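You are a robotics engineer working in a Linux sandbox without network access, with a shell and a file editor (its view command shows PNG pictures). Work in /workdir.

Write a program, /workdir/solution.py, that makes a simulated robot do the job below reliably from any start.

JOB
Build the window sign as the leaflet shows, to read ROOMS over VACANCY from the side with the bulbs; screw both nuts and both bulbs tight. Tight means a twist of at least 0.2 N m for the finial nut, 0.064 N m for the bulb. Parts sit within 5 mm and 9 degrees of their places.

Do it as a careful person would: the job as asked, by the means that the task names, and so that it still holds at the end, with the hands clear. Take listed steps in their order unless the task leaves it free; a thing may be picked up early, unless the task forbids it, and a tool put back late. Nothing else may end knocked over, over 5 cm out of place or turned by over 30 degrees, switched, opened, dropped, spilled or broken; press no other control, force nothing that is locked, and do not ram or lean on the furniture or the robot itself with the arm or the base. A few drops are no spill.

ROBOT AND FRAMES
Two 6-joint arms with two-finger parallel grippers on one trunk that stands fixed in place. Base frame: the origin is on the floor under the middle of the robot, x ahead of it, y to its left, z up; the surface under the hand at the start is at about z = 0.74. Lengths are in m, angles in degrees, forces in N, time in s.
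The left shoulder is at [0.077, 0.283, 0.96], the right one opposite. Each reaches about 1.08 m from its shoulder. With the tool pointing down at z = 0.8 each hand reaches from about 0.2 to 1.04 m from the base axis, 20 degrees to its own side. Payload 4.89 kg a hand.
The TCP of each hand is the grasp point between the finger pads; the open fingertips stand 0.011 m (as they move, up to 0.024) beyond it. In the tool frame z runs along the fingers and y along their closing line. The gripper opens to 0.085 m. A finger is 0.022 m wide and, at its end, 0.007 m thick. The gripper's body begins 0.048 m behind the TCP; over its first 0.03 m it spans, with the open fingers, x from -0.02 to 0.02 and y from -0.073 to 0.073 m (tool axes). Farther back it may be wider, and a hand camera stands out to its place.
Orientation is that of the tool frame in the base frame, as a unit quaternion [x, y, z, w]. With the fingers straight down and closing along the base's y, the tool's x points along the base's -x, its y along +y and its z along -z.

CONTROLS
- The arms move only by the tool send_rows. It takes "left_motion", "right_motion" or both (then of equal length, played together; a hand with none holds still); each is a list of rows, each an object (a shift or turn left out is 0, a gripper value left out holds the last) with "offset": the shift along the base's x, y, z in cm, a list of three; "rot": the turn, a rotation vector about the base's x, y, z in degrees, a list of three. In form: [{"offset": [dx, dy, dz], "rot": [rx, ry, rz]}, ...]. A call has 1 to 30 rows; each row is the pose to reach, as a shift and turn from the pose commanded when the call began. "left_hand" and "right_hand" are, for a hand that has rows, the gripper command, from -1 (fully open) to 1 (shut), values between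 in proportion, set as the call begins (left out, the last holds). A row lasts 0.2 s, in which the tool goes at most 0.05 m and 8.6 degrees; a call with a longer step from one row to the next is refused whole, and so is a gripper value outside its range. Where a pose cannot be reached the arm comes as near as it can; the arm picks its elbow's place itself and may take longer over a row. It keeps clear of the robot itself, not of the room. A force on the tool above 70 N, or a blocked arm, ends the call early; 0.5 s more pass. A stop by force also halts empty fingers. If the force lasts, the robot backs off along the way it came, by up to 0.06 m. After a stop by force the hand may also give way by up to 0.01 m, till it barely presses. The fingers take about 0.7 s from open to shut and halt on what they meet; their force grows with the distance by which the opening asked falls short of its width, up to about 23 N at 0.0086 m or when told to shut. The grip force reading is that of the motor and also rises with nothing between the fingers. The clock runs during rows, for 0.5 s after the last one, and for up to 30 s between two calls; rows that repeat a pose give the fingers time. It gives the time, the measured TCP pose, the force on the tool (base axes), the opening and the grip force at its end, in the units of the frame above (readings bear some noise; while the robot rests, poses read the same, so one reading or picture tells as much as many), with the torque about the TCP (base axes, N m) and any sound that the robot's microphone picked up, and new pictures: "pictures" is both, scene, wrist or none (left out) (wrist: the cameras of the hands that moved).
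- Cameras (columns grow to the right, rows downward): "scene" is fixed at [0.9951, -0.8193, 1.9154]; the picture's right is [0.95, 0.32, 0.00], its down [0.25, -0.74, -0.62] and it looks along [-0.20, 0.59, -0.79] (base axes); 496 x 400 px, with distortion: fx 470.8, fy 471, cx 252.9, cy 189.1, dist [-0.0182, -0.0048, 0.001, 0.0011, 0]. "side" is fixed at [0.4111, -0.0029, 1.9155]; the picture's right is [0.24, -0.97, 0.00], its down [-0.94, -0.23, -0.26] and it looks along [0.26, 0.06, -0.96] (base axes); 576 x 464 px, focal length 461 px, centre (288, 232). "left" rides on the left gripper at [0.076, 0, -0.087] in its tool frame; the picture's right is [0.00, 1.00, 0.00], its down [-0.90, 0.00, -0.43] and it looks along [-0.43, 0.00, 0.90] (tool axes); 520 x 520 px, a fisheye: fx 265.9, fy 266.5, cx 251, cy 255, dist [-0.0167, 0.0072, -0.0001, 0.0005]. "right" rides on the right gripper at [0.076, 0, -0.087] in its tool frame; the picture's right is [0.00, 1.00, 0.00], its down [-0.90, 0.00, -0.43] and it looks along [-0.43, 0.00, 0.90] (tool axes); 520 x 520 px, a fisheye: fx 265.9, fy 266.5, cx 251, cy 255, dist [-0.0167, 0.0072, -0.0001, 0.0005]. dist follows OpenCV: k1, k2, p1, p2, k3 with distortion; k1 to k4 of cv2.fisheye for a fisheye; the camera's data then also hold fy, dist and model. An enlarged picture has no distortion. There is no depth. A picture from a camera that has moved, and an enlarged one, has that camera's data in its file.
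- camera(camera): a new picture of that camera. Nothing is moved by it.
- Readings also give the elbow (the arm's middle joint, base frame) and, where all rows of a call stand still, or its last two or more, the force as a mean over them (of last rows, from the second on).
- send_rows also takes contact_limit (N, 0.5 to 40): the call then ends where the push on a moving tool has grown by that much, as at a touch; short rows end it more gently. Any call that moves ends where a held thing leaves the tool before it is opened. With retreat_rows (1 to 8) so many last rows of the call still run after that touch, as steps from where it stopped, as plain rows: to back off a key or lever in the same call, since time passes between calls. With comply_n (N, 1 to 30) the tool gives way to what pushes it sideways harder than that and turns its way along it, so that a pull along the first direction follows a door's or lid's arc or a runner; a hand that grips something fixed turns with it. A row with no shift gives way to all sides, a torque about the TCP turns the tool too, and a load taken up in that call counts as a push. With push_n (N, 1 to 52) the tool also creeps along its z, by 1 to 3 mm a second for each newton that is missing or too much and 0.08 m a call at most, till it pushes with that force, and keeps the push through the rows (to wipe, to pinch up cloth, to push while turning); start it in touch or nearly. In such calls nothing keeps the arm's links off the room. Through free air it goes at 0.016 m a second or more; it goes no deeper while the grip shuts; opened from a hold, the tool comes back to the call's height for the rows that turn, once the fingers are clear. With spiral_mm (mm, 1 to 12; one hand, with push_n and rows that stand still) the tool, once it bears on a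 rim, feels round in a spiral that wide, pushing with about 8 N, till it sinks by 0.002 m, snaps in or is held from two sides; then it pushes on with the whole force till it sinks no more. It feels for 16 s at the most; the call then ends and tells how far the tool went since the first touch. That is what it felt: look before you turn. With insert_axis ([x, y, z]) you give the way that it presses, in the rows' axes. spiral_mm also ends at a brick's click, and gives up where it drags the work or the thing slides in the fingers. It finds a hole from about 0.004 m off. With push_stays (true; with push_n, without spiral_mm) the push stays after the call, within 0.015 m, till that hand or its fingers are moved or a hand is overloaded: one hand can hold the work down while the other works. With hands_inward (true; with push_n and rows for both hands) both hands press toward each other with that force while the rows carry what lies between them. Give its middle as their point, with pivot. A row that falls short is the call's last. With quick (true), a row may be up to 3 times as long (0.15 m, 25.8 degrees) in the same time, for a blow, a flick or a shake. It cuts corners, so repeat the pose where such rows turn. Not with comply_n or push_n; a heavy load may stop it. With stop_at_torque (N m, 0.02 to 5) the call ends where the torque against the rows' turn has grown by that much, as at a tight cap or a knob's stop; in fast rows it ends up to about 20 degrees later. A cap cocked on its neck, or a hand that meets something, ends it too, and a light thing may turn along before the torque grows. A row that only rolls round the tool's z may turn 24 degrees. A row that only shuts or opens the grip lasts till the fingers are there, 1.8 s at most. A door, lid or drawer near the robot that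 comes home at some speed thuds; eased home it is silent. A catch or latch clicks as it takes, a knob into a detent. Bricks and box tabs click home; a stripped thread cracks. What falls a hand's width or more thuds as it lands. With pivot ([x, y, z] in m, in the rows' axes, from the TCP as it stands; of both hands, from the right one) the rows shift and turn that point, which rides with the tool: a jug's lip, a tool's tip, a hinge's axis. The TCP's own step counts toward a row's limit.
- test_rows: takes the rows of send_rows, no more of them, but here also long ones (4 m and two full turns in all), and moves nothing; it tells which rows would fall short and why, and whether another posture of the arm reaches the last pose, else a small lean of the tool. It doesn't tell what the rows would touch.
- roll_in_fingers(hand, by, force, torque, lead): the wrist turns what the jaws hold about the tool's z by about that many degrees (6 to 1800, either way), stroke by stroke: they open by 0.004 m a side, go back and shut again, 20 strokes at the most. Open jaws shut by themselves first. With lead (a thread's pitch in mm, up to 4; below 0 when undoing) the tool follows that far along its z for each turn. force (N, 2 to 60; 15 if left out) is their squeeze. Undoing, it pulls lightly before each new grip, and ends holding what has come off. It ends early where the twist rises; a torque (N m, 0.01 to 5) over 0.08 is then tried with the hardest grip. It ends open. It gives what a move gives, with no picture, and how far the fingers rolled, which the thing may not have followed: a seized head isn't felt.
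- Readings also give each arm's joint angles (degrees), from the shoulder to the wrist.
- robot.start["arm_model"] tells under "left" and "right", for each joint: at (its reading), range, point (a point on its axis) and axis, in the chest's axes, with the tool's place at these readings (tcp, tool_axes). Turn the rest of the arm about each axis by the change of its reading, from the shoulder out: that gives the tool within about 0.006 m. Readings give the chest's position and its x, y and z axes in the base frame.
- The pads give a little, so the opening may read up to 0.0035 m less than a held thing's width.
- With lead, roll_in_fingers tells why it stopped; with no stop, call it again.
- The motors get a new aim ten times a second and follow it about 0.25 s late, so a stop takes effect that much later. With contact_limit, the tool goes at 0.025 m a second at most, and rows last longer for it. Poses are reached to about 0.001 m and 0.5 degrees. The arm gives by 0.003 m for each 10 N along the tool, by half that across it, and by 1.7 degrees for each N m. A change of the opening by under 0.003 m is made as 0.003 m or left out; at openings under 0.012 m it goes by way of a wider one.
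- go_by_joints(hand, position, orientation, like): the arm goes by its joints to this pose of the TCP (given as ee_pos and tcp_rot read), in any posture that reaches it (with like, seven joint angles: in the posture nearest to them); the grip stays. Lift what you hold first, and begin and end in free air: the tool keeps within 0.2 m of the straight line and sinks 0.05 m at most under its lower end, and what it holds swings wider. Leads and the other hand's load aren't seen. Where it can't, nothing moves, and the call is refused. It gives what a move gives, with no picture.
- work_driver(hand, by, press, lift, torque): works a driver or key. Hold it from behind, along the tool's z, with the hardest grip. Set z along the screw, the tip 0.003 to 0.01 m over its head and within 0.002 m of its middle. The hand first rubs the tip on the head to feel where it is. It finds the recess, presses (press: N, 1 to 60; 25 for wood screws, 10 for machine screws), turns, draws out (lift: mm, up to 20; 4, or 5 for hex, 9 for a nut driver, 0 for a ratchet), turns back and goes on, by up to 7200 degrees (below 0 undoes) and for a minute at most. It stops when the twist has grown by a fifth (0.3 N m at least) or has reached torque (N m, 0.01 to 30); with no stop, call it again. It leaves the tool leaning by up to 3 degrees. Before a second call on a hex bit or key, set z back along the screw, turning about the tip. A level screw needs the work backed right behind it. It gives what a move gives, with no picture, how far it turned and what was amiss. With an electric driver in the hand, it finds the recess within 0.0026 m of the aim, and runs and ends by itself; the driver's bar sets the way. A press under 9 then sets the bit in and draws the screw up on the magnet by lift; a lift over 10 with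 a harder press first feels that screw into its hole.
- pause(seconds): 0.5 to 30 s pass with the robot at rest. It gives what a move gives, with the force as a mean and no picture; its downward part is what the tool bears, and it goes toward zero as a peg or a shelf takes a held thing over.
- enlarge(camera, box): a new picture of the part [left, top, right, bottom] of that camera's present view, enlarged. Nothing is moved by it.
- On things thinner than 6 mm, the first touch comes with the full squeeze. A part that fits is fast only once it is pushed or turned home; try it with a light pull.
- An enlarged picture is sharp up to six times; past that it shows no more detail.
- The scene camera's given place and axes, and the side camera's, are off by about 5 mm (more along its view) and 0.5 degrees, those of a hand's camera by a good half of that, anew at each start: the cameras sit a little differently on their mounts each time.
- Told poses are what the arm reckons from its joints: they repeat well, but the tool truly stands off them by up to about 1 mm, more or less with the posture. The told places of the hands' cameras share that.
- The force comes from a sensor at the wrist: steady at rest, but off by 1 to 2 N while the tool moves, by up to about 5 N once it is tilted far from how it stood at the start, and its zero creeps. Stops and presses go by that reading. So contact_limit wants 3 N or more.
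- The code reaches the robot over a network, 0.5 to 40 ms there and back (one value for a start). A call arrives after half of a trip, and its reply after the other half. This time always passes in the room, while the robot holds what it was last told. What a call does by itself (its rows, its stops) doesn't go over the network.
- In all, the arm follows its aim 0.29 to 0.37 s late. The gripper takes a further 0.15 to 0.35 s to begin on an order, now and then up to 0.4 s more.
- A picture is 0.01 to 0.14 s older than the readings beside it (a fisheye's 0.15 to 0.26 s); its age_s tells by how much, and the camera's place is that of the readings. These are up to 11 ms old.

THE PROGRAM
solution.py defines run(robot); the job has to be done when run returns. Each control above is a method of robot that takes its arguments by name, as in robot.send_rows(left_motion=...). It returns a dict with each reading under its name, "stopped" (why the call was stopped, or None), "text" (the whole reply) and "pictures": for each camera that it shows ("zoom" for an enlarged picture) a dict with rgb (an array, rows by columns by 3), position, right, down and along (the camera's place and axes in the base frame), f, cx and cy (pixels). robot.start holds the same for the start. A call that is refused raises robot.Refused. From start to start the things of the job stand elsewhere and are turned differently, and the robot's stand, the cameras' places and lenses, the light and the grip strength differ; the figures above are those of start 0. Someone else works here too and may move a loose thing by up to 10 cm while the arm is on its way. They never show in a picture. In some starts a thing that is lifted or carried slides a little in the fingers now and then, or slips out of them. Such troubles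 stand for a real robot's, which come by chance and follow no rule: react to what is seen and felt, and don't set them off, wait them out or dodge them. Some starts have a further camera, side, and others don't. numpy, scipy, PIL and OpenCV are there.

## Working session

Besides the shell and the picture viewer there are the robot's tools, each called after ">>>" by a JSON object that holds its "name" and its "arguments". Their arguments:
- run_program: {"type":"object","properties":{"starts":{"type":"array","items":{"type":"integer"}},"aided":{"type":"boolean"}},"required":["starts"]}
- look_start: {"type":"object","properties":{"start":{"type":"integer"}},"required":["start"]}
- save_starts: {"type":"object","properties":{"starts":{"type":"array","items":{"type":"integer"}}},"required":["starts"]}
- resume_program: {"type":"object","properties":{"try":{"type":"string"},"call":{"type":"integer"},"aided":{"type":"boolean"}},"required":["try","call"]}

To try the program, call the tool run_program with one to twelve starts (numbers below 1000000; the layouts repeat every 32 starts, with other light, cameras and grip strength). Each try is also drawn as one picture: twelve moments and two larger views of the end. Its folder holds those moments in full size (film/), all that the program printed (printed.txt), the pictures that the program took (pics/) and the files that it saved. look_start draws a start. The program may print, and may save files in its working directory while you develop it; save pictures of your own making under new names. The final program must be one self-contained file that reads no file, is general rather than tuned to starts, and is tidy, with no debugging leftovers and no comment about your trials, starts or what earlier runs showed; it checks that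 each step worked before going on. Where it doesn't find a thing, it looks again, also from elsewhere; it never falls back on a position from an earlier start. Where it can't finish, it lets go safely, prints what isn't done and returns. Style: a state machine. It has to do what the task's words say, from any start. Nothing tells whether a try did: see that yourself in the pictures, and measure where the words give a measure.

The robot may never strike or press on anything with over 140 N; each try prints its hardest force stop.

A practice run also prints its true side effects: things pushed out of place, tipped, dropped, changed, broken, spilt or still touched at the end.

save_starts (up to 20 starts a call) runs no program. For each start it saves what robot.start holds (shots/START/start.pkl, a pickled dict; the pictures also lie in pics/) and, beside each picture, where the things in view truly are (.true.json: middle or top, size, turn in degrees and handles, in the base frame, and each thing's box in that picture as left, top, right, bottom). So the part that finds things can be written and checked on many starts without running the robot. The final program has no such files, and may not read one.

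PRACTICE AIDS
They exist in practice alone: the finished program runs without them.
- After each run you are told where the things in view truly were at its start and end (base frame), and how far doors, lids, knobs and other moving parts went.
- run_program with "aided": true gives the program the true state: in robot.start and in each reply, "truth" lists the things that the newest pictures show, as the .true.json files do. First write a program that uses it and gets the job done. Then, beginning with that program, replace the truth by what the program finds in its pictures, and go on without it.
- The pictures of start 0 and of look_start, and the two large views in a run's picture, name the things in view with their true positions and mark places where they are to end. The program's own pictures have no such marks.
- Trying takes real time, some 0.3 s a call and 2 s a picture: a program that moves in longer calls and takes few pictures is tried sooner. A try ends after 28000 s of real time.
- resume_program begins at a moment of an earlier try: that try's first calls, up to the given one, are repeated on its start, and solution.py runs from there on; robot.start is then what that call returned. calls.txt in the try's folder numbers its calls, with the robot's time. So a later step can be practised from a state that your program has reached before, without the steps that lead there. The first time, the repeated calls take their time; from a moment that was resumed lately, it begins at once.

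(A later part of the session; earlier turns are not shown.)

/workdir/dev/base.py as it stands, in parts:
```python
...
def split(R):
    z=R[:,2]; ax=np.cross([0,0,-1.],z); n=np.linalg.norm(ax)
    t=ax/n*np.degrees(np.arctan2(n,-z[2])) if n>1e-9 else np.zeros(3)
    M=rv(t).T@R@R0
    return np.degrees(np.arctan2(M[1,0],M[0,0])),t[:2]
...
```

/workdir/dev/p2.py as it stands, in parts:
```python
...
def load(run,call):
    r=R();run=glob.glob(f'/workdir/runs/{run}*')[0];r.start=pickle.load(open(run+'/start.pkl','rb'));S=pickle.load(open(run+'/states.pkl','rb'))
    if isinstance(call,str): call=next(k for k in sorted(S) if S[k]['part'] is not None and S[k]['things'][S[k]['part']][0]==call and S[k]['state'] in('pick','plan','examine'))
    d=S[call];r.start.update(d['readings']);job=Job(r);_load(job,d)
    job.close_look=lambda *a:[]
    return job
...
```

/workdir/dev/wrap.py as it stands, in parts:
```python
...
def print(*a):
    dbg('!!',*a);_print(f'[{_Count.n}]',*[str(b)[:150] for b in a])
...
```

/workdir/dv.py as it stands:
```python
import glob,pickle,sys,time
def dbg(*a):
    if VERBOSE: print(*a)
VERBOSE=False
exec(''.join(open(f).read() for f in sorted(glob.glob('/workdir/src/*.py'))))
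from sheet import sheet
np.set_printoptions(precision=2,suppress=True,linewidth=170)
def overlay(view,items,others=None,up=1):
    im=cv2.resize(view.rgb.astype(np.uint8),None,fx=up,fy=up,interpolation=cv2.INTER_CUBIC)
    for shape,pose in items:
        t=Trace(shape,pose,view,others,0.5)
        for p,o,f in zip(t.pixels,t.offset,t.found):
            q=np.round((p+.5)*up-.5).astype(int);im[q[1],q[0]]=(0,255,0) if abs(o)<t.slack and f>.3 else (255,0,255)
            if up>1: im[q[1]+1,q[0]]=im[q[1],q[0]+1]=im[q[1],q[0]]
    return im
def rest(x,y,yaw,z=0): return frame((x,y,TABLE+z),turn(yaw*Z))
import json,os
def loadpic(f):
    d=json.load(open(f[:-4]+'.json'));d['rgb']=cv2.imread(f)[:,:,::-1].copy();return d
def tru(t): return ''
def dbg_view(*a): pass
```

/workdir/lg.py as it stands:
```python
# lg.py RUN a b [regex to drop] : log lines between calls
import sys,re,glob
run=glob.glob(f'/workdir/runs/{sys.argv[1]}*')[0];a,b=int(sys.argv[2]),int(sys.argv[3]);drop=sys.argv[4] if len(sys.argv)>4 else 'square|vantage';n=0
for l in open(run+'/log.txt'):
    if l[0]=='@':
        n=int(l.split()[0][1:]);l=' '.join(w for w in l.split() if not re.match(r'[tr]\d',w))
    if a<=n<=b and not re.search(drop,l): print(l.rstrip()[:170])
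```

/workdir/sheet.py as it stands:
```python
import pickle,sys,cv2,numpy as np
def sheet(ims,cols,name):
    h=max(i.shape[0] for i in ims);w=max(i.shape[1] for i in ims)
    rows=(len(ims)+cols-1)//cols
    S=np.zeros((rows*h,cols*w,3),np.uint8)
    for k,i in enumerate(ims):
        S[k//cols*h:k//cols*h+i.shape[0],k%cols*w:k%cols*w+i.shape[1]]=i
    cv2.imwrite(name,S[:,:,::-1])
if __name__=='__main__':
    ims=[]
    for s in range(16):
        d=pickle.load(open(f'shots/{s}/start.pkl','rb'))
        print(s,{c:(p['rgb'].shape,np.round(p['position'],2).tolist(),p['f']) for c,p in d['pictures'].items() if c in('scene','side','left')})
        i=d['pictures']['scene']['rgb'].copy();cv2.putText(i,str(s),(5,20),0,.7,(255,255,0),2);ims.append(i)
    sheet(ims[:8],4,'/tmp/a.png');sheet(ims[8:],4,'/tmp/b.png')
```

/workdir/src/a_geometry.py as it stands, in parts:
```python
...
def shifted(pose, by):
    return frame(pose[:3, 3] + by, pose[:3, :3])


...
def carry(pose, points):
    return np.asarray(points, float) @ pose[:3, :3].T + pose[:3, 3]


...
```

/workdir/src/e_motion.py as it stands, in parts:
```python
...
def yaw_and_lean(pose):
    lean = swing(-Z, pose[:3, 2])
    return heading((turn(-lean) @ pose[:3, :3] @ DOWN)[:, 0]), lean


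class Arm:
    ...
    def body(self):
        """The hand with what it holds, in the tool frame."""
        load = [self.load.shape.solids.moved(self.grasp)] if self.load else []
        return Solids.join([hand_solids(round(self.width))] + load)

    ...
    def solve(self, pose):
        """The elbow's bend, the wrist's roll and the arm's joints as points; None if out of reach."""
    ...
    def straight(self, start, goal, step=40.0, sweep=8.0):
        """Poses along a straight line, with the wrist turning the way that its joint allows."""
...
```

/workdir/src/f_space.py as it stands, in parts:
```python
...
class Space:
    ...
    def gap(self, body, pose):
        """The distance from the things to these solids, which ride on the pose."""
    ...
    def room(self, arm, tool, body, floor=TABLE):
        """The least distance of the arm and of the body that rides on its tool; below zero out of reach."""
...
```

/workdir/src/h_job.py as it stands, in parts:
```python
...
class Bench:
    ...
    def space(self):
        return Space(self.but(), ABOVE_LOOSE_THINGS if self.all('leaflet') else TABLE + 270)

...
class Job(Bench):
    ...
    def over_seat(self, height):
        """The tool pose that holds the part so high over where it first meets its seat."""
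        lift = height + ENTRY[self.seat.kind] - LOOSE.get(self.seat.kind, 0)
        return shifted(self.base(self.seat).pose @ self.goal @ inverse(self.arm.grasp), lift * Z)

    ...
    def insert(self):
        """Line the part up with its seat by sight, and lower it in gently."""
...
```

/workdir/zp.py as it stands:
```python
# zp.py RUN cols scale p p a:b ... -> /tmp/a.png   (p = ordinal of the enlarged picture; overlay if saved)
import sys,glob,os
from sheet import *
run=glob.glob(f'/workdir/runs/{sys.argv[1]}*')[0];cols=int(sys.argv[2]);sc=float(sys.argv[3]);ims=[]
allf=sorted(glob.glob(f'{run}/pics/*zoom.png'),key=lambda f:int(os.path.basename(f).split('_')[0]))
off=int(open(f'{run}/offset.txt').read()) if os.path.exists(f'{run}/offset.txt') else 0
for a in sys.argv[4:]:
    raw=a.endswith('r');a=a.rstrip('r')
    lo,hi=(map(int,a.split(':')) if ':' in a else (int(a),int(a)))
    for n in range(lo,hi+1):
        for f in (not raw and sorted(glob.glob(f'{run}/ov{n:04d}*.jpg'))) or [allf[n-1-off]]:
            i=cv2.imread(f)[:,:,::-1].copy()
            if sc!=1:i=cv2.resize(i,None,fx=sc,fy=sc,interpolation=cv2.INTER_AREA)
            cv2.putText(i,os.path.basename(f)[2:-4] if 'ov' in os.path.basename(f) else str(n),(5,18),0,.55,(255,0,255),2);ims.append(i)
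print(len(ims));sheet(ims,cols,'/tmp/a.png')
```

```bash
cd /workdir && cat > /tmp/t.py <<'E'
import sys;sys.path.insert(0,'/workdir/dev');sys.path.insert(0,'/workdir')
from p2 import *
job=load('027_start46',265)
arm=job.arm;goal=job.over_seat(20);sp=job.space()
print(arm.name,arm.aim[:3,3],yaw_and_lean(arm.aim),goal[:3,3],yaw_and_lean(goal))
print(sp.room(arm,arm.aim,arm.body),sp.room(arm,goal,arm.body),arm.solve(arm.aim)[:2],arm.solve(goal)[:2])
for p in arm.straight(arm.aim,goal,20): print(p[:3,3],sp.room(arm,p,arm.body),sp.gap(arm.body,p),arm.solve(p)[:2])
print(arm.other.rest[:3,3],arm.other.aim[:3,3])
for z in range(0,260,20):
    p=shifted(goal,z*Z);print(z,sp.room(arm,p,arm.body,sp.floor-15),sp.gap(arm.body,p),carry(p,arm.body.corners)[:,2].min(),(arm.solve(p) or [0,0])[:2])
E
python /tmp/t.py
```

```text
left [ 660.93 -174.89  916.12] (np.float64(-91.13477038431442), array([ 0.08,  0.23, -0.  ])) [ 740.98 -174.96  855.72] (np.float64(-91.15943293020666), array([ 0.18,  0.27, -0.  ]))
30.0 5.001335016844251 (np.float64(42.332354270058154), np.float64(-55.5708912124176)) (np.float64(17.58756856802389), np.float64(-58.54524997525253))
[ 674.27 -174.9   906.06] 30.0 30.0 (np.float64(39.56842131430285), np.float64(-56.09716739632078))
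[ 687.61 -174.91  895.99] 27.85178430460001 27.85178430460001 (np.float64(36.47687624730877), np.float64(-56.61076004508437))
[ 700.96 -174.92  885.92] 20.965523677125194 20.965523677125194 (np.float64(32.97056430610887), np.float64(-57.112022404893395))
[ 714.3  -174.93  875.85] 15.701666024382614 15.701666024382614 (np.float64(28.904486231713403), np.float64(-57.60130048049616))
[ 727.64 -174.95  865.78] 5.475385774737896 5.475385774737896 (np.float64(24.00245144017353), np.float64(-58.07893275532734))
[ 740.98 -174.96  855.72] 5.001335016844116 5.001335016844116 (np.float64(17.587568568022775), np.float64(-58.54524997525237))
[ 400. -560. 1100.] [ 400. -560. 1100.]
0 -28.447201528627147 5.001335016844251 796.5527984713729 (np.float64(17.58756856802389), np.float64(-58.54524997525253))
20 -8.447201528627147 5.002246291140818 816.5527984713729 (np.float64(13.815595817261835), np.float64(-58.54524997525253))
40 -30.0 7.288455243503756 836.5527984713729 [0, 0]
60 -30.0 23.09593116026594 856.5527984713729 [0, 0]
80 -30.0 26.47165118895392 876.5527984713729 [0, 0]
100 -30.0 30.0 896.5527984713729 [0, 0]
120 -30.0 30.0 916.5527984713729 [0, 0]
140 -30.0 30.0 936.5527984713729 [0, 0]
160 -30.0 30.0 956.5527984713729 [0, 0]
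180 -30.0 30.0 976.5527984713727 [0, 0]
200 -30.0 30.0 996.5527984713727 [0, 0]
220 -30.0 30.0 1016.5527984713727 [0, 0]
240 -30.0 30.0 1036.5527984713729 [0, 0]
```

```bash
cd /workdir && cat > /tmp/st.py <<'E'
import glob,re,collections,numpy as np,sys
def nums(s): return [float(x) for x in re.findall(r'-?\d+\.?\d*',s)]
S=collections.defaultdict(list)
for run in sum([glob.glob(f'runs/{r}*') for r in sys.argv[1:]],[]):
    try: L=open(run+'/log.txt').read().splitlines()
    except: continue
    for l in L:
        w=l.split()
        if l[0]=='@': st=w[4];kind=w[5] if len(w)>5 else '';continue
        if w[0]=='refit': S['refit',w[1],st].append(nums(l)[9])
        if w[0]=='found': S['found',w[1],st=='take_stock'].append(nums(l)[6])
        if w[0]=='sight': S['sight',w[1],st].append(nums(l)[4])
        if w[0]=='regard': S['regard',kind,''].append(nums(l)[7])
        if w[0]=='gauge': S['gauge',[k for k in 'tile bulb nut pillar rail board'.split() if k in l][0],st].append(nums(l)[-1])
for k in sorted(S,key=str): print(k,len(S[k]),np.percentile(S[k],[0,5,25,50]).round(2))
E
python /tmp/st.py 023 024 027
```

```text
Traceback (most recent call last):
  File "/tmp/st.py", line 13, in <module>
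    if w[0]=='regard': S['regard',kind,''].append(nums(l)[7])
                                  ^^^^
NameError: name 'kind' is not defined
```

```bash
cd /workdir && sed -i "s/^    for l in L:/    kind=st=''\n    for l in L:/" /tmp/st.py && python /tmp/st.py 024 027 && python /tmp/st.py 025 | grep -v regard
```

```text
('found', 'board', True) 7 [0.71 0.72 0.74 0.8 ]
('found', 'bulb', True) 14 [0.81 0.84 0.87 0.9 ]
('found', 'foot', True) 7 [0.53 0.53 0.55 0.56]
('found', 'holder', True) 7 [0.69 0.74 0.86 0.88]
('found', 'leaflet', True) 7 [0.6  0.63 0.7  0.71]
('found', 'nut', True) 14 [0.8  0.81 0.83 0.84]
('found', 'pillar', True) 14 [0.87 0.88 0.89 0.92]
('found', 'rack', True) 14 [0.68 0.71 0.79 0.84]
('found', 'rail', True) 7 [0.78 0.79 0.82 0.83]
('found', 'stand', True) 7 [0.86 0.87 0.92 0.95]
('found', 'tile', False) 2 [0.88 0.88 0.9  0.92]
('found', 'tile', True) 56 [0.66 0.86 0.91 0.94]
('gauge', 'board', 'check_sign') 5 [0.87 0.88 0.91 0.92]
('gauge', 'board', 'inspect') 5 [0.92 0.93 0.96 0.97]
('gauge', 'bulb', 'check_sign') 10 [0.71 0.76 0.86 0.93]
('gauge', 'bulb', 'inspect') 14 [0.63 0.64 0.67 0.69]
('gauge', 'bulb', 'tighten') 14 [0.71 0.71 0.77 0.92]
('gauge', 'nut', 'check_sign') 10 [0.74 0.78 0.84 0.88]
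('gauge', 'nut', 'inspect') 10 [0.84 0.84 0.89 0.9 ]
('gauge', 'nut', 'tighten') 10 [0.7  0.72 0.79 0.84]
('gauge', 'pillar', 'check_sign') 13 [0.41 0.43 0.79 0.83]
('gauge', 'pillar', 'inspect') 10 [0.66 0.7  0.76 0.8 ]
('gauge', 'rail', 'check_sign') 5 [0.93 0.93 0.93 0.94]
('gauge', 'rail', 'inspect') 5 [0.94 0.94 0.95 0.96]
('gauge', 'tile', 'check_sign') 35 [0.63 0.87 0.91 0.94]
('gauge', 'tile', 'inspect') 43 [0.59 0.87 0.92 0.93]
('refit', 'board', 'examine') 6 [0.89 0.89 0.9  0.94]
('refit', 'board', 'pick') 5 [0.9  0.91 0.94 0.97]
('refit', 'bulb', 'examine') 14 [0.85 0.86 0.89 0.91]
('refit', 'bulb', 'pick') 14 [0.82 0.85 0.91 0.95]
('refit', 'bulb', 'tighten') 14 [0.93 0.94 0.94 0.95]
('refit', 'nut', 'examine') 10 [0.9  0.9  0.92 0.94]
('refit', 'nut', 'pick') 10 [0.87 0.88 0.92 0.95]
('refit', 'nut', 'tighten') 10 [0.9  0.9  0.91 0.92]
('refit', 'pillar', 'examine') 10 [0.84 0.84 0.85 0.86]
('refit', 'pillar', 'pick') 10 [0.86 0.86 0.87 0.88]
('refit', 'rail', 'examine') 5 [0.99 0.99 0.99 0.99]
('refit', 'rail', 'pick') 5 [0.98 0.98 0.99 0.99]
('refit', 'tile', 'examine') 70 [0.74 0.88 0.94 0.97]
('refit', 'tile', 'pick') 50 [0.93 0.94 0.97 0.98]
('regard', 'board', '') 35 [0.89 0.9  0.92 0.93]
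('regard', 'bulb', '') 70 [0.8  0.84 0.88 0.91]
('regard', 'nut', '') 50 [0.85 0.88 0.94 0.95]
('regard', 'pillar', '') 50 [0.82 0.82 0.84 0.85]
('regard', 'rail', '') 25 [0.91 0.95 0.96 0.97]
('regard', 'tile', '') 230 [0.72 0.86 0.93 0.96]
('sight', 'foot', 'approach') 83 [0.51 0.7  0.79 0.87]
('sight', 'foot', 'insert') 82 [0.56 0.66 0.8  0.86]
('sight', 'rail', 'approach') 7 [0.66 0.72 0.88 0.9 ]
('sight', 'rail', 'insert') 7 [0.78 0.81 0.9  0.94]
('found', 'board', False) 3 [0.55 0.58 0.72 0.88]
('found', 'board', True) 6 [0.64 0.66 0.7  0.73]
('found', 'bulb', False) 11 [0.56 0.58 0.62 0.8 ]
('found', 'bulb', True) 12 [0.82 0.84 0.87 0.88]
('found', 'foot', True) 6 [0.48 0.48 0.5  0.53]
('found', 'holder', True) 6 [0.86 0.86 0.88 0.9 ]
('found', 'leaflet', True) 6 [0.58 0.59 0.64 0.68]
('found', 'nut', False) 3 [0.76 0.77 0.8  0.85]
('found', 'nut', True) 12 [0.82 0.83 0.85 0.86]
('found', 'pillar', False) 4 [0.55 0.58 0.72 0.8 ]
('found', 'pillar', True) 12 [0.87 0.87 0.9  0.91]
('found', 'rack', True) 12 [0.69 0.71 0.8  0.84]
('found', 'rail', False) 3 [0.84 0.84 0.86 0.89]
('found', 'rail', True) 6 [0.74 0.75 0.78 0.82]
('found', 'stand', True) 6 [0.9  0.91 0.93 0.95]
('found', 'tile', False) 10 [0.55 0.59 0.76 0.84]
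('found', 'tile', True) 48 [0.8  0.83 0.9  0.93]
('gauge', 'bulb', 'inspect') 16 [0.19 0.22 0.5  0.64]
('gauge', 'nut', 'inspect') 4 [0.87 0.87 0.89 0.9 ]
('gauge', 'pillar', 'inspect') 10 [0.14 0.17 0.34 0.82]
('gauge', 'rail', 'inspect') 2 [0.96 0.96 0.96 0.96]
('gauge', 'tile', 'inspect') 29 [0.87 0.89 0.91 0.93]
('refit', 'board', 'examine') 13 [0.2  0.22 0.25 0.25]
('refit', 'board', 'pick') 2 [0.98 0.98 0.98 0.98]
('refit', 'bulb', 'examine') 36 [0.18 0.44 0.57 0.88]
('refit', 'bulb', 'pick') 34 [0.31 0.4  0.55 0.89]
('refit', 'foot', 'pick') 1 [0.91 0.91 0.91 0.91]
('refit', 'nut', 'examine') 7 [0.89 0.9  0.92 0.94]
('refit', 'nut', 'pick') 7 [0.08 0.33 0.92 0.92]
('refit', 'pillar', 'examine') 23 [0.16 0.17 0.19 0.62]
('refit', 'pillar', 'pick') 12 [0.7  0.78 0.86 0.88]
('refit', 'rail', 'examine') 6 [0.84 0.88 0.99 0.99]
('refit', 'rail', 'pick') 6 [0.72 0.78 0.98 0.99]
('refit', 'tile', 'examine') 55 [0.69 0.85 0.94 0.97]
('refit', 'tile', 'pick') 48 [0.8  0.86 0.95 0.98]
('sight', 'foot', 'approach') 65 [0.53 0.55 0.83 0.88]
('sight', 'foot', 'insert') 64 [0.57 0.62 0.81 0.87]
```

```bash
cd /workdir && for s in 40 41 42 43 44 45; do echo == $s; grep -n -E "DROP|found|short of" runs/025_start$s/log.txt | awk -F: '$1>60' | cut -c1-150 | uniq | head -24; done
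```

```text
== 40
292:  note DROP tile C [828.95 -51.32 888.04]
296:  short of tile (([670 92 772],0.00),([1123 -312 772],0.00),([1126 -279 778],0.00),([663 25 778],0.00),([1072 -327 772],0.00),([691 32 772],0.00),
297:  found tile [771.17 -106.41 774.08] [34.43 106.83 106.83] 0.83
395:  note DROP pillar None [803.25 18.63 933.15]
405:  short of pillar (([760 116 773],0.37),([623 110 773],0.26),([731 86 773],0.15),([843 -447 773],0.02))
406:  found pillar [761.15 148.31 751.45] [89.97 -2.72 -2.72] 0.55
== 41
227:  note DROP tile Y [652.28 -75.31 891.98]
231:  short of tile (([846 -346 772],0.31),([903 -95 772],0.04),([900 -71 772],0.04),([871 -259 778],0.02),([878 -376 772],0.00),([872 -322 772],0.00)
232:  found tile [647.35 -47.69 800.01] [-0 0 -61.44] 0.94
325:  note DROP pillar None [635.75 -228.47 922.48]
329:  found pillar [613.82 -249.18 772.93] [-0 0 -0.36] 0.95
394:  note DROP rail None [545.83 -88.91 875.55]
398:  found rail [511.31 -73 749.86] [-0 0 85.26] 0.89
440:  note DROP nut None [634.58 -212.83 912.57]
444:  found nut [626.15 -228.64 754.33] [0 -0 0] 0.85
514:  note DROP board None [787.14 -255.48 968.13]
518:  found board [791.99 -263.99 786] [-0 -0 94.28] 0.55
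== 42
95:  note DROP bulb None [742.59 -8.45 886.05]
99:  found bulb [720.16 -54.16 752.85] [88.39 -29.99 -28.96] 0.68
172:  short of bulb (([1108 346 753],0.00),([1121 345 753],0.00),([1121 346 753],0.00),([1121 331 753],0.00),([1121 337 753],0.00),([1123 337 753],0.0
173:  found bulb [855.99 57.91 780.82] [56.76 -89.01 -85.95] 0.61
380:  note DROP tile A [865.71 152.94 892.01]
384:  short of tile (([1000 15 772],0.39),([998 18 778],0.38),([1000 -5 772],0.32),([1056 82 778],0.22),([1028 -149 772],0.08),([1023 -145 778],0.08),
385:  found tile [1017.18 -0.24 745.97] [84.18 37.61 37.61] 0.84
491:  note DROP pillar None [815.54 -24.78 921.32]
495:  short of pillar (([722 217 773],0.42),([715 127 773],0.31),([715 176 773],0.31),([749 -61 773],0.30),([715 143 773],0.28),([763 -61 773],0.25))
496:  found pillar [762.52 -61.42 741.44] [72.74 69.85 65.58] 0.82
534:  note DROP rail None [669.45 -87.87 881.41]
538:  found rail [657.25 -120.68 749.91] [-0 -0 -88.53] 0.90
607:  note DROP nut None [936.83 -189.8 892.35]
611:  found nut [947.55 -218.35 754.32] [0 -0 -0.18] 0.76
623:  found nut [1006.12 -212.31 754.3] [0 -0 0.12] 0.87
666:  note DROP board None [828.85 -233.47 968.9]
670:  short of board ()
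671:  found board [839.15 -285.32 806.11] [-0 0 86.44] 0.88
681:  short of board ()
682:  short of board (([818 -253 806],0.25),([817 -194 806],0.17),([814 -254 892],0.03),([779 -219 858],0.02),([828 -241 802],0.57),([830 -220 803],0.
685:  short of board ()
686:  short of board (([818 -188 806],0.14),([778 -227 858],0.06),([828 -206 798],0.43))
690:  short of board ()
691:  short of board (([843 -191 806],0.13),([792 -179 858],0.09),([809 -214 858],0.09),([791 -225 858],0.08),([794 -191 892],0.07),([778 -217 858],0.
== 43
69:  short of bulb (([826 268 753],0.00),([814 254 753],0.00),([833 267 753],0.00),([1234 112 753],0.00),([1219 127 753],0.00),([1240 145 753],0.00))
70:  short of bulb (([799 -65 781],0.00),([1000 71 781],0.00),([1231 142 781],0.00),([813 -61 781],0.00),([1225 121 781],0.00),([802 -78 781],0.00),([
81:  short of bulb (([1210 196 753],0.00),([1198 199 753],0.00),([1201 211 753],0.00),([1231 205 753],0.00),([1231 220 753],0.00),([1219 226 753],0.00
82:  short of bulb (([898 6 781],0.00),([881 23 781],0.00),([883 -21 781],0.00),([1219 220 769],0.00),([1204 223 769],0.00),([1210 196 753],0.00),([11
93:!! Stopping: not found: bulb
== 44
61:  note DROP bulb None [677.04 -95.61 886.49]
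65:  found bulb [708.03 -122.93 752.83] [66.45 77.04 74.39] 0.90
214:  short of tile (([642 -56 772],0.32),([909 -265 772],0.29),([642 -55 778],0.28),([659 -9 772],0.25),([636 -41 772],0.23),([661 -47 772],0.22),([9
215:  found tile [652.48 -32.23 746.07] [14.96 119.7 119.7] 0.90
245:  note DROP tile A [816.08 -123.27 888.61]
249:  short of tile (([920 -364 778],0.31),([924 -322 772],0.22),([1007 -268 772],0.06),([959 -270 772],0.04),([972 -273 778],0.03),([969 -279 772],0.
250:  found tile [772.59 -133.42 779.47] [52.59 74.34 81.76] 0.98
527:  note DROP pillar None [824.43 145.99 938.4]
531:  short of pillar (([811 376 773],0.28),([675 286 773],0.25),([675 368 773],0.25),([886 86 773],0.24),([905 88 773],0.22),([673 377 773],0.21))
532:  found pillar [895.78 85.87 750.35] [53.91 83.41 59.33] 0.77
586:  note DROP rail None [896.25 -196.79 915.58]
590:  short of board (([949 -354 786],0.35))
591:  found rail [908.23 -168.95 749.91] [-0 0 -97.92] 0.84
592:  found board [939.44 -348.35 784.14] [15.55 14.27 83.28] 0.95
== 45
77:  found bulb [575.56 -303.02 752.86] [89.66 24.23 23.4] 0.88
92:  note DROP bulb None [621.16 -56.78 873.02]
96:  found bulb [621.31 -27.43 752.84] [8.19 125.62 121.31] 0.64
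108:  short of bulb (([883 -167 753],0.00),([885 -148 753],0.00),([863 -164 753],0.00),([916 225 753],0.00),([788 -332 753],0.00),([901 216 753],0.00)
109:  found bulb [619.33 -20.53 758.53] [52.62 147.05 78.62] 0.61
136:  short of bulb (([616 -24 753],0.39),([682 -302 753],0.00),([728 216 753],0.00),([709 206 753],0.00),([727 209 753],0.00),([802 -254 753],0.00))
137:  found bulb [623.27 -31.16 737.16] [-14.68 88.81 137.54] 0.80
148:  short of bulb (([882 222 753],0.00),([907 262 753],0.00),([876 198 753],0.00),([877 244 753],0.00),([884 261 753],0.00),([895 235 753],0.00))
149:  found bulb [619.84 -9.91 759.3] [124.74 -7.84 19.17] 0.56
245:  found bulb [604.73 -25.59 752.82] [91.66 -9.27 -8.95] 0.86
314:  note DROP tile Y [577.11 122.99 891.34]
318:  short of tile (([518 125 772],0.20),([505 89 778],0.18),([486 109 772],0.18),([519 106 772],0.17),([498 123 778],0.12),([862 105 778],0.04),([86
319:  found tile [691.85 420.4 788] [0 -0 -56.29] 0.89
323:  short of tile (([510 174 778],0.25),([507 162 772],0.25),([505 143 778],0.24),([496 171 772],0.13))
324:  found tile [929.5 543.4 852] [-13.7 89.24 13.7] 0.81
328:  short of tile (([775 407 778],0.03),([744 530 778],0.01),([742 529 772],0.01),([742 529 772],0.01),([730 533 778],0.00),([720 283 772],0.00))
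329:  found tile [831 259.06 795.49] [-4.79 -3.39 -70.31] 0.63
333:  found tile [533.97 128.39 778] [0 -0 120.94] 0.55
337:  short of tile (([486 86 772],0.25),([485 106 772],0.24),([518 123 772],0.23),([504 88 772],0.21),([486 105 778],0.18),([789 174 778],0.04),([694
338:  found tile [502.43 105.21 746.06] [39.85 102.48 102.48] 0.75
```

```bash
cd /workdir && python lg.py 025_start45 60 170 'square|vantage|regard|sight|peck|lowered|height|gone \(\)' | cut -c1-150 | sed -n 8,60p
```

```text
@77 p28 insert bulb
@86 p31 inspect bulb
  gauge right bulb [-1.35 -0.85 8.06] [0.41 -0.08 -0] 0.64
@90 p33 choose bulb
@90 p33 tighten bulb
@90 p33 choose bulb
@90 p33 examine bulb
  refit bulb [839.56 -374.51 752.84] [-0.18 0.33 -1.36] [-0.1 0.97 -0.15] 0.90 T[0.4 0.8 -0.5] -77/93
@94 p35 plan bulb
  plan right None 78.88 pick (5.15,[14.66 4.34 -0]) place [565.66 -278.62 753.72] (-60.00,[1.73 1 -0]) [4 0 30]
@94 p35 pick bulb
  refit bulb [839.38 -374.18 751.48] [-0.9 0.29 1.28] [-0.07 0.66 0.09] 0.92 T[-0.5 1.1 0.8] -77/93
  shut 24.80 [0.8 0.4 0.3] 29.00
@102 p37 deliver bulb
@102 p37 set_down bulb
@118 p42 choose bulb
@118 p42 examine bulb
  gone ((bulb,[578 -300 753]))
  found bulb [575.56 -303.02 752.86] [89.66 24.23 23.4] 0.88
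@127 p46 choose bulb
@127 p46 examine bulb
  refit bulb [575.56 -303.02 752.86] [0.27 -0.25 -1.1] [0.82 0.49 0.27] 0.93 T[-0.2 -0.3 -0.2] -142/93
@131 p48 plan bulb
  plan right left bulb 58.35 pick (120.52,[28.39 16.73 -0]) place [659.56 154.96 776.59] (129.43,[-46.36 -38.1 0]) [-3.46 0 28]
@131 p48 pick bulb
  refit bulb [575.83 -303.27 751.76] [-0.22 -0.06 -0.03] [-0.08 -0.05 -0.05] 0.96 T[-0.4 -0.3 -0.3] -142/93
  shut 24.40 [1.3 0.6 -0.6] 28.30
@140 p50 deliver bulb
@140 p50 approach bulb
  SOUND (heard: thud)
  TRUE 142 bulb [624 -13 752] 166.00 91
  note DROP bulb None [621.16 -56.78 873.02]
!! approach: dropped (injected)
@143 p50 recover bulb
  found bulb [621.31 -27.43 752.84] [8.19 125.62 121.31] 0.64
@153 p54 choose bulb
@153 p54 examine bulb
  refit bulb [621.31 -27.43 752.84] [-0.87 1.45 -0.86] [-0.09 -0.02 -5.93] 0.49 T[-3.6 -13 -0] 166/91
@158 p56 plan bulb
  plan right None 221.84 pick (-98.81,[6.66 -31.59 0]) place [587.68 -285 753.72] (-0.00,[-0 13 0]) [0 0 6]
@158 p56 pick bulb
  refit bulb [620.44 -25.98 751.98] [0.72 -0.7 -0.22] [0.53 -0.14 -0.97] 0.58 T[-2.8 -13.7 -0.2] 166/91
  shut 0.00 [0 0.2 0.1] 23.80
!! pick: the fingers missed the bulb
@164 p57 recover bulb
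  gone ((bulb,[621 -27 752]))
  short of bulb (([883 -167 753],0.00),([885 -148 753],0.00),([863 -164 753],0.00),([916 225 753],0.00),([788 -332 753],0.00),([901 216 753],0.00))
  found bulb [619.33 -20.53 758.53] [52.62 147.05 78.62] 0.61
```

```bash
cd /workdir && python zp.py 025_start45 4 0.7 51:56 55r && python -c "
from PIL import Image;print(Image.open('/tmp/a.png').size)"
```

```text
7
(1456, 728)
```

View /tmp/a.png

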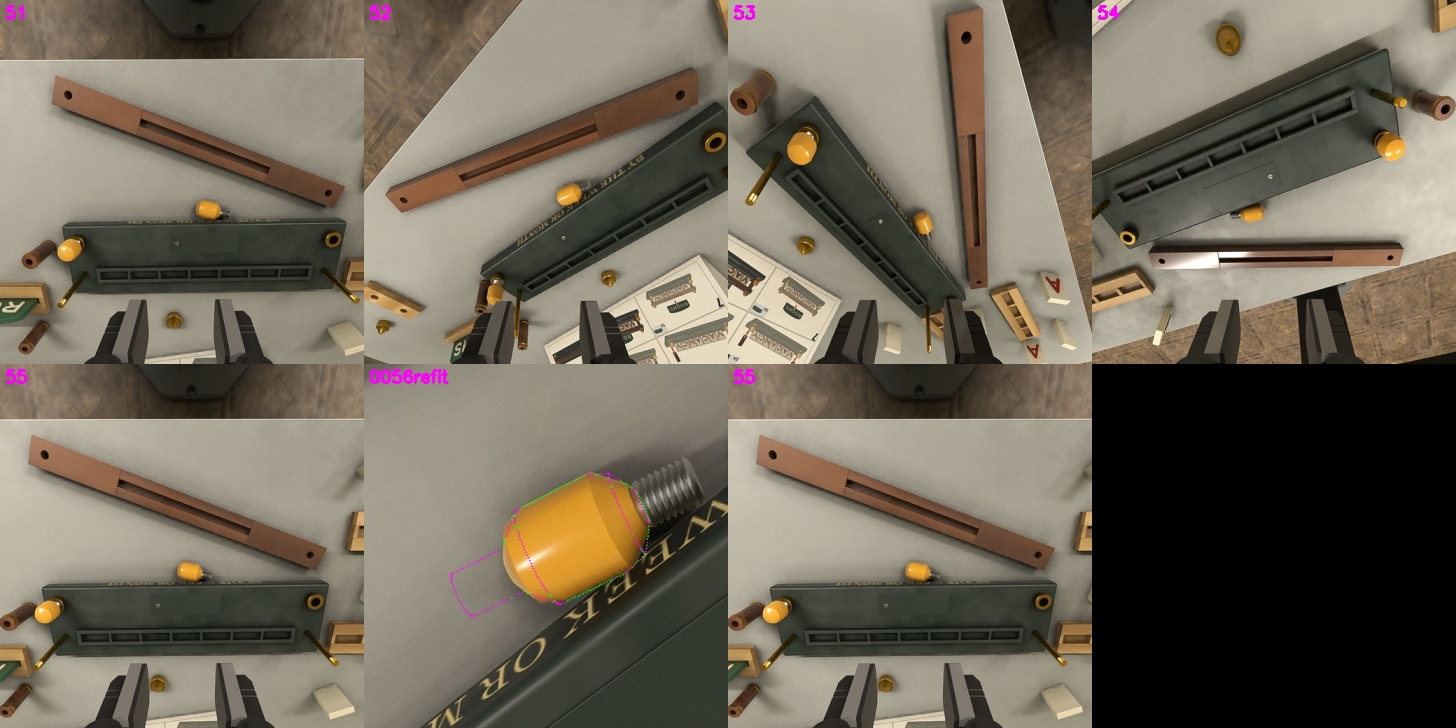

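```bash
cd /workdir && cat dv.py; ls runs/025_start40/pics | head -5; cat runs/025_start40/pics/$(ls runs/025_start40/pics | grep zoom.json | head -1); python lg.py 025_start40 395 450 'square|vantage|regard|sight|peck|lowered|height|gone \(\)' | cut -c1-170 | head -20; grep -n -A3 "DROP pillar" runs/025_start40/log.txt | head
```

```text
import glob,pickle,sys,time
def dbg(*a):
    if VERBOSE: print(*a)
VERBOSE=False
exec(''.join(open(f).read() for f in sorted(glob.glob('/workdir/src/*.py'))))
from sheet import sheet
np.set_printoptions(precision=2,suppress=True,linewidth=170)
def overlay(view,items,others=None,up=1):
    im=cv2.resize(view.rgb.astype(np.uint8),None,fx=up,fy=up,interpolation=cv2.INTER_CUBIC)
    for shape,pose in items:
        t=Trace(shape,pose,view,others,0.5)
        for p,o,f in zip(t.pixels,t.offset,t.found):
            q=np.round((p+.5)*up-.5).astype(int);im[q[1],q[0]]=(0,255,0) if abs(o)<t.slack and f>.3 else (255,0,255)
            if up>1: im[q[1]+1,q[0]]=im[q[1],q[0]+1]=im[q[1],q[0]]
    return im
def rest(x,y,yaw,z=0): return frame((x,y,TABLE+z),turn(yaw*Z))
import json,os
def loadpic(f):
    d=json.load(open(f[:-4]+'.json'));d['rgb']=cv2.imread(f)[:,:,::-1].copy();return d
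def tru(t): return ''
def dbg_view(*a): pass
000_left.json
000_left.png
000_right.json
000_right.png
000_scene.json
{"position": [0.4568, 0.4811, 1.1501], "right": [0.0022, 1.0, -0.0029], "down": [0.8112, -0.0, 0.5848], "along": [0.5848, -0.0036, -0.8112], "f": 377.6, "cx": 259.8, "cy": 381.2, "age_s": 0.225}@404 p139 deliver tile
@404 p139 set_down tile
@415 p141 choose tile
@415 p141 examine tile
  refit tile [662 0 760] [-0.05 -0.06 -0.49] [0.02 -0.12 0.3] 0.96 T[-1 -1.1 -0.5] -90/90
  read C [0 180 0] 0.53 0.24
@419 p143 plan tile C
  plan right None 55.82 pick (0.29,[0.18 -30.12 0]) place [662 0 740] (-60.00,[51.96 30 -0]) [6.93 0 40]
@419 p143 pick tile C
  refit tile [661.95 -0.06 759.51] [1.56 -0.25 -0.23] [0.07 -0.01 -0.08] 0.98 T[0.5 -1.3 -0.7] -90/90
  shut 13.20 [1.7 1.1 1.1] 22.90
@429 p145 deliver tile C
@429 p145 set_down tile C
@432 p146 deliver tile C
  glance [-7.75 -0.7 -12.36] [0.01 -24.98 0.01] 0.94 31.63 6.13 T[14.6 0 -0.1] 0/6
@440 p149 set_down tile C
395:  note DROP pillar None [803.25 18.63 933.15]
396-!! approach: dropped (injected)
397-@530 p177 t1009 r635 recover pillar 
398-@531 p177 t1011 r635 inspect pillar 
```

```bash
cd /workdir && grep -n enlarge runs/025_start40/calls.txt | sed -n 1,3p | cut -c1-200; python lg.py 025_start40 530 560 'square|vantage|regard|sight|peck|lowered|height|gone \(\)' | cut -c1-170 | head -20; grep TRUE runs/025_start40/log.txt | tail -3;  python zp.py 025_start40 4 0.7 178:185
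```

```text
3:3 6.4 s enlarge
5:5 8.9 s enlarge
7:7 11.8 s enlarge
@530 p177 recover pillar
@531 p177 inspect pillar
  gauge left pillar [7.47 -0.89 31.94] [1.17 0.7 -12] 0.25
  gauge left pillar [4.84 5.31 19.84] [14.19 6.1 -0.15] 0.21
  gauge left pillar [8.98 10.86 15.57] [6.17 8.07 11.92] 0.14
!! inspect: the left pillar does not sit
@539 p181 recover pillar
  short of pillar (([760 116 773],0.37),([623 110 773],0.26),([731 86 773],0.15),([843 -447 773],0.02))
  found pillar [761.15 148.31 751.45] [89.97 -2.72 -2.72] 0.55
@548 p185 choose pillar
@548 p185 examine pillar
  refit pillar [761.15 148.31 751.45] [-1.36 -0.08 0.43] [-0.82 0.02 1.75] 0.28 T[-32.2 141.2 -49.1] 165/0
!! examine: the pillar is not where it was
@554 p187 recover pillar
  TRUE 78 bulb [687 -247 752] -115.00 93
  TRUE 375 letter c tile [771 -106 775] -35.00 90
8
```

View /tmp/a.png

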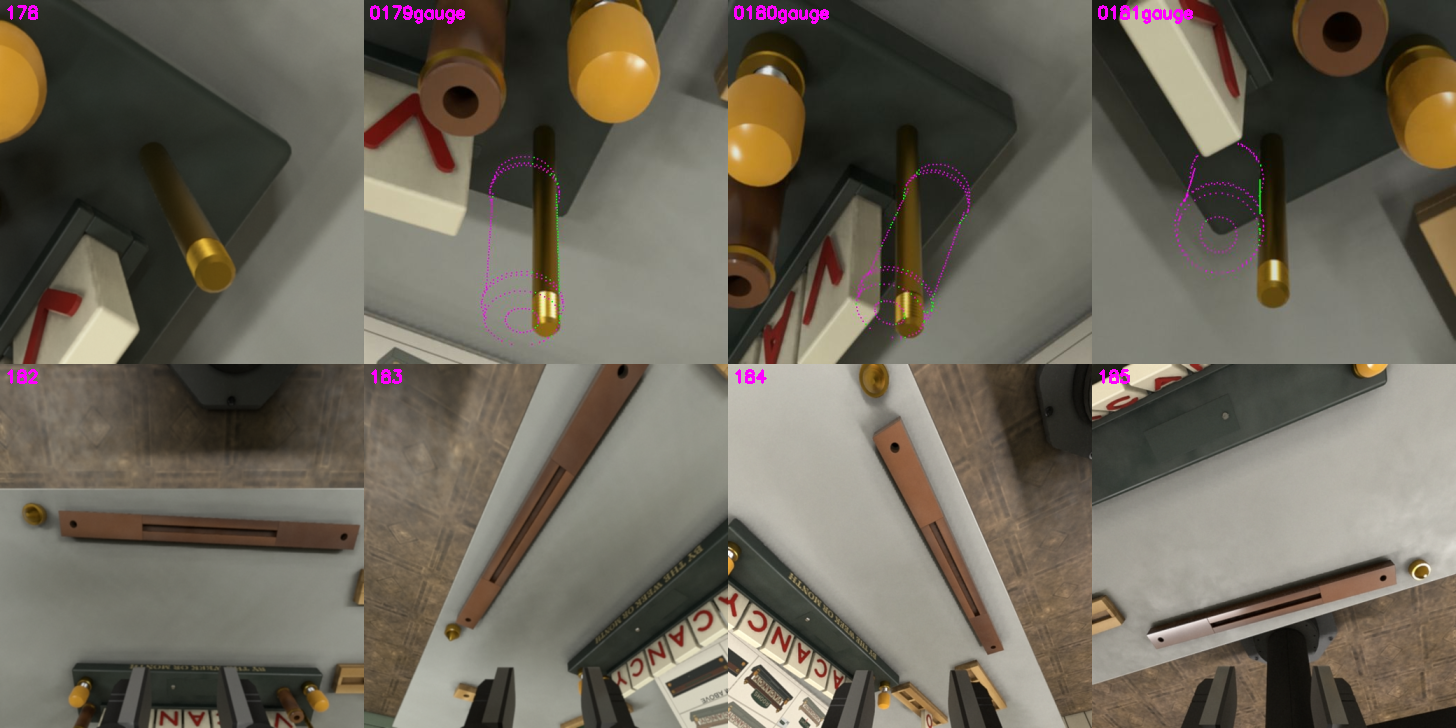

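```bash
cd /workdir && grep -E "found (tile|rack|leaf)" runs/025_start45/log.txt | head -11 | cut -c1-90; sed -n 313,342p runs/025_start45/log.txt | cut -c1-150
```

```text
  found leaflet [997.41 -117.68 871.08] [-0 -0 -80.99] 0.62
  found rack [567.92 307.95 747.94] [0 -0 90.06] 0.84
  found rack [727.91 308.21 747.91] [-0 0 90.02] 0.82
  found tile [833.44 218.52 771.97] [-0 -0 112] 0.95
  found tile [496.23 398.56 771.99] [-0 0 -62.31] 0.95
  found tile [670.56 296.5 771.96] [-0 -0 83.13] 0.95
  found tile [727.74 330.43 778.03] [-0 -0 90.13] 0.94
  found tile [483.57 214.91 771.98] [-0 0 -43.63] 0.93
  found tile [649.4 249.6 771.98] [0 0 171.72] 0.92
  found tile [575.36 455.97 772] [0 0 165.27] 0.91
  found tile [707.39 450.9 771.97] [0 -0 -56.88] 0.88
  TRUE 509 letter y tile [502 105 747] -43.00 90
  note DROP tile Y [577.11 122.99 891.34]
!! approach: dropped (injected)
@510 p183 t1125 r813 recover tile Y
  gone ()
  short of tile (([518 125 772],0.20),([505 89 778],0.18),([486 109 772],0.18),([519 106 772],0.17),([498 123 778],0.12),([862 105 778],0.04),([865 24
  found tile [691.85 420.4 788] [0 -0 -56.29] 0.89
@521 p187 t1147 r831 choose tile Y
@521 p187 t1147 r831 examine tile 
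  gone ((tile,[692 420 788]))
  short of tile (([510 174 778],0.25),([507 162 772],0.25),([505 143 778],0.24),([496 171 772],0.13))
  found tile [929.5 543.4 852] [-13.7 89.24 13.7] 0.81
@531 p191 t1176 r849 choose tile 
@531 p191 t1176 r849 examine tile 
  gone ((tile,[929 543 852]))
  short of tile (([775 407 778],0.03),([744 530 778],0.01),([742 529 772],0.01),([742 529 772],0.01),([730 533 778],0.00),([720 283 772],0.00))
  found tile [831 259.06 795.49] [-4.79 -3.39 -70.31] 0.63
@541 p195 t1203 r882 choose tile 
@541 p195 t1203 r882 examine tile 
  gone ((tile,[831 259 795]))
  found tile [533.97 128.39 778] [0 -0 120.94] 0.55
@552 p199 t1250 r900 choose tile 
@552 p199 t1250 r900 examine tile 
  gone ((tile,[534 128 778]))
  short of tile (([486 86 772],0.25),([485 106 772],0.24),([518 123 772],0.23),([504 88 772],0.21),([486 105 778],0.18),([789 174 778],0.04),([694 337
  found tile [502.43 105.21 746.06] [39.85 102.48 102.48] 0.75
@563 p203 t1276 r922 choose tile 
@563 p203 t1276 r922 examine tile 
  refit tile [502.43 105.21 746.06] [0.33 0.47 0.16] [-0.57 -0.31 0.03] 0.98 T[0.8 0.7 -0.8] -43/90
  read A [0 0 0] 0.00 0.00
```

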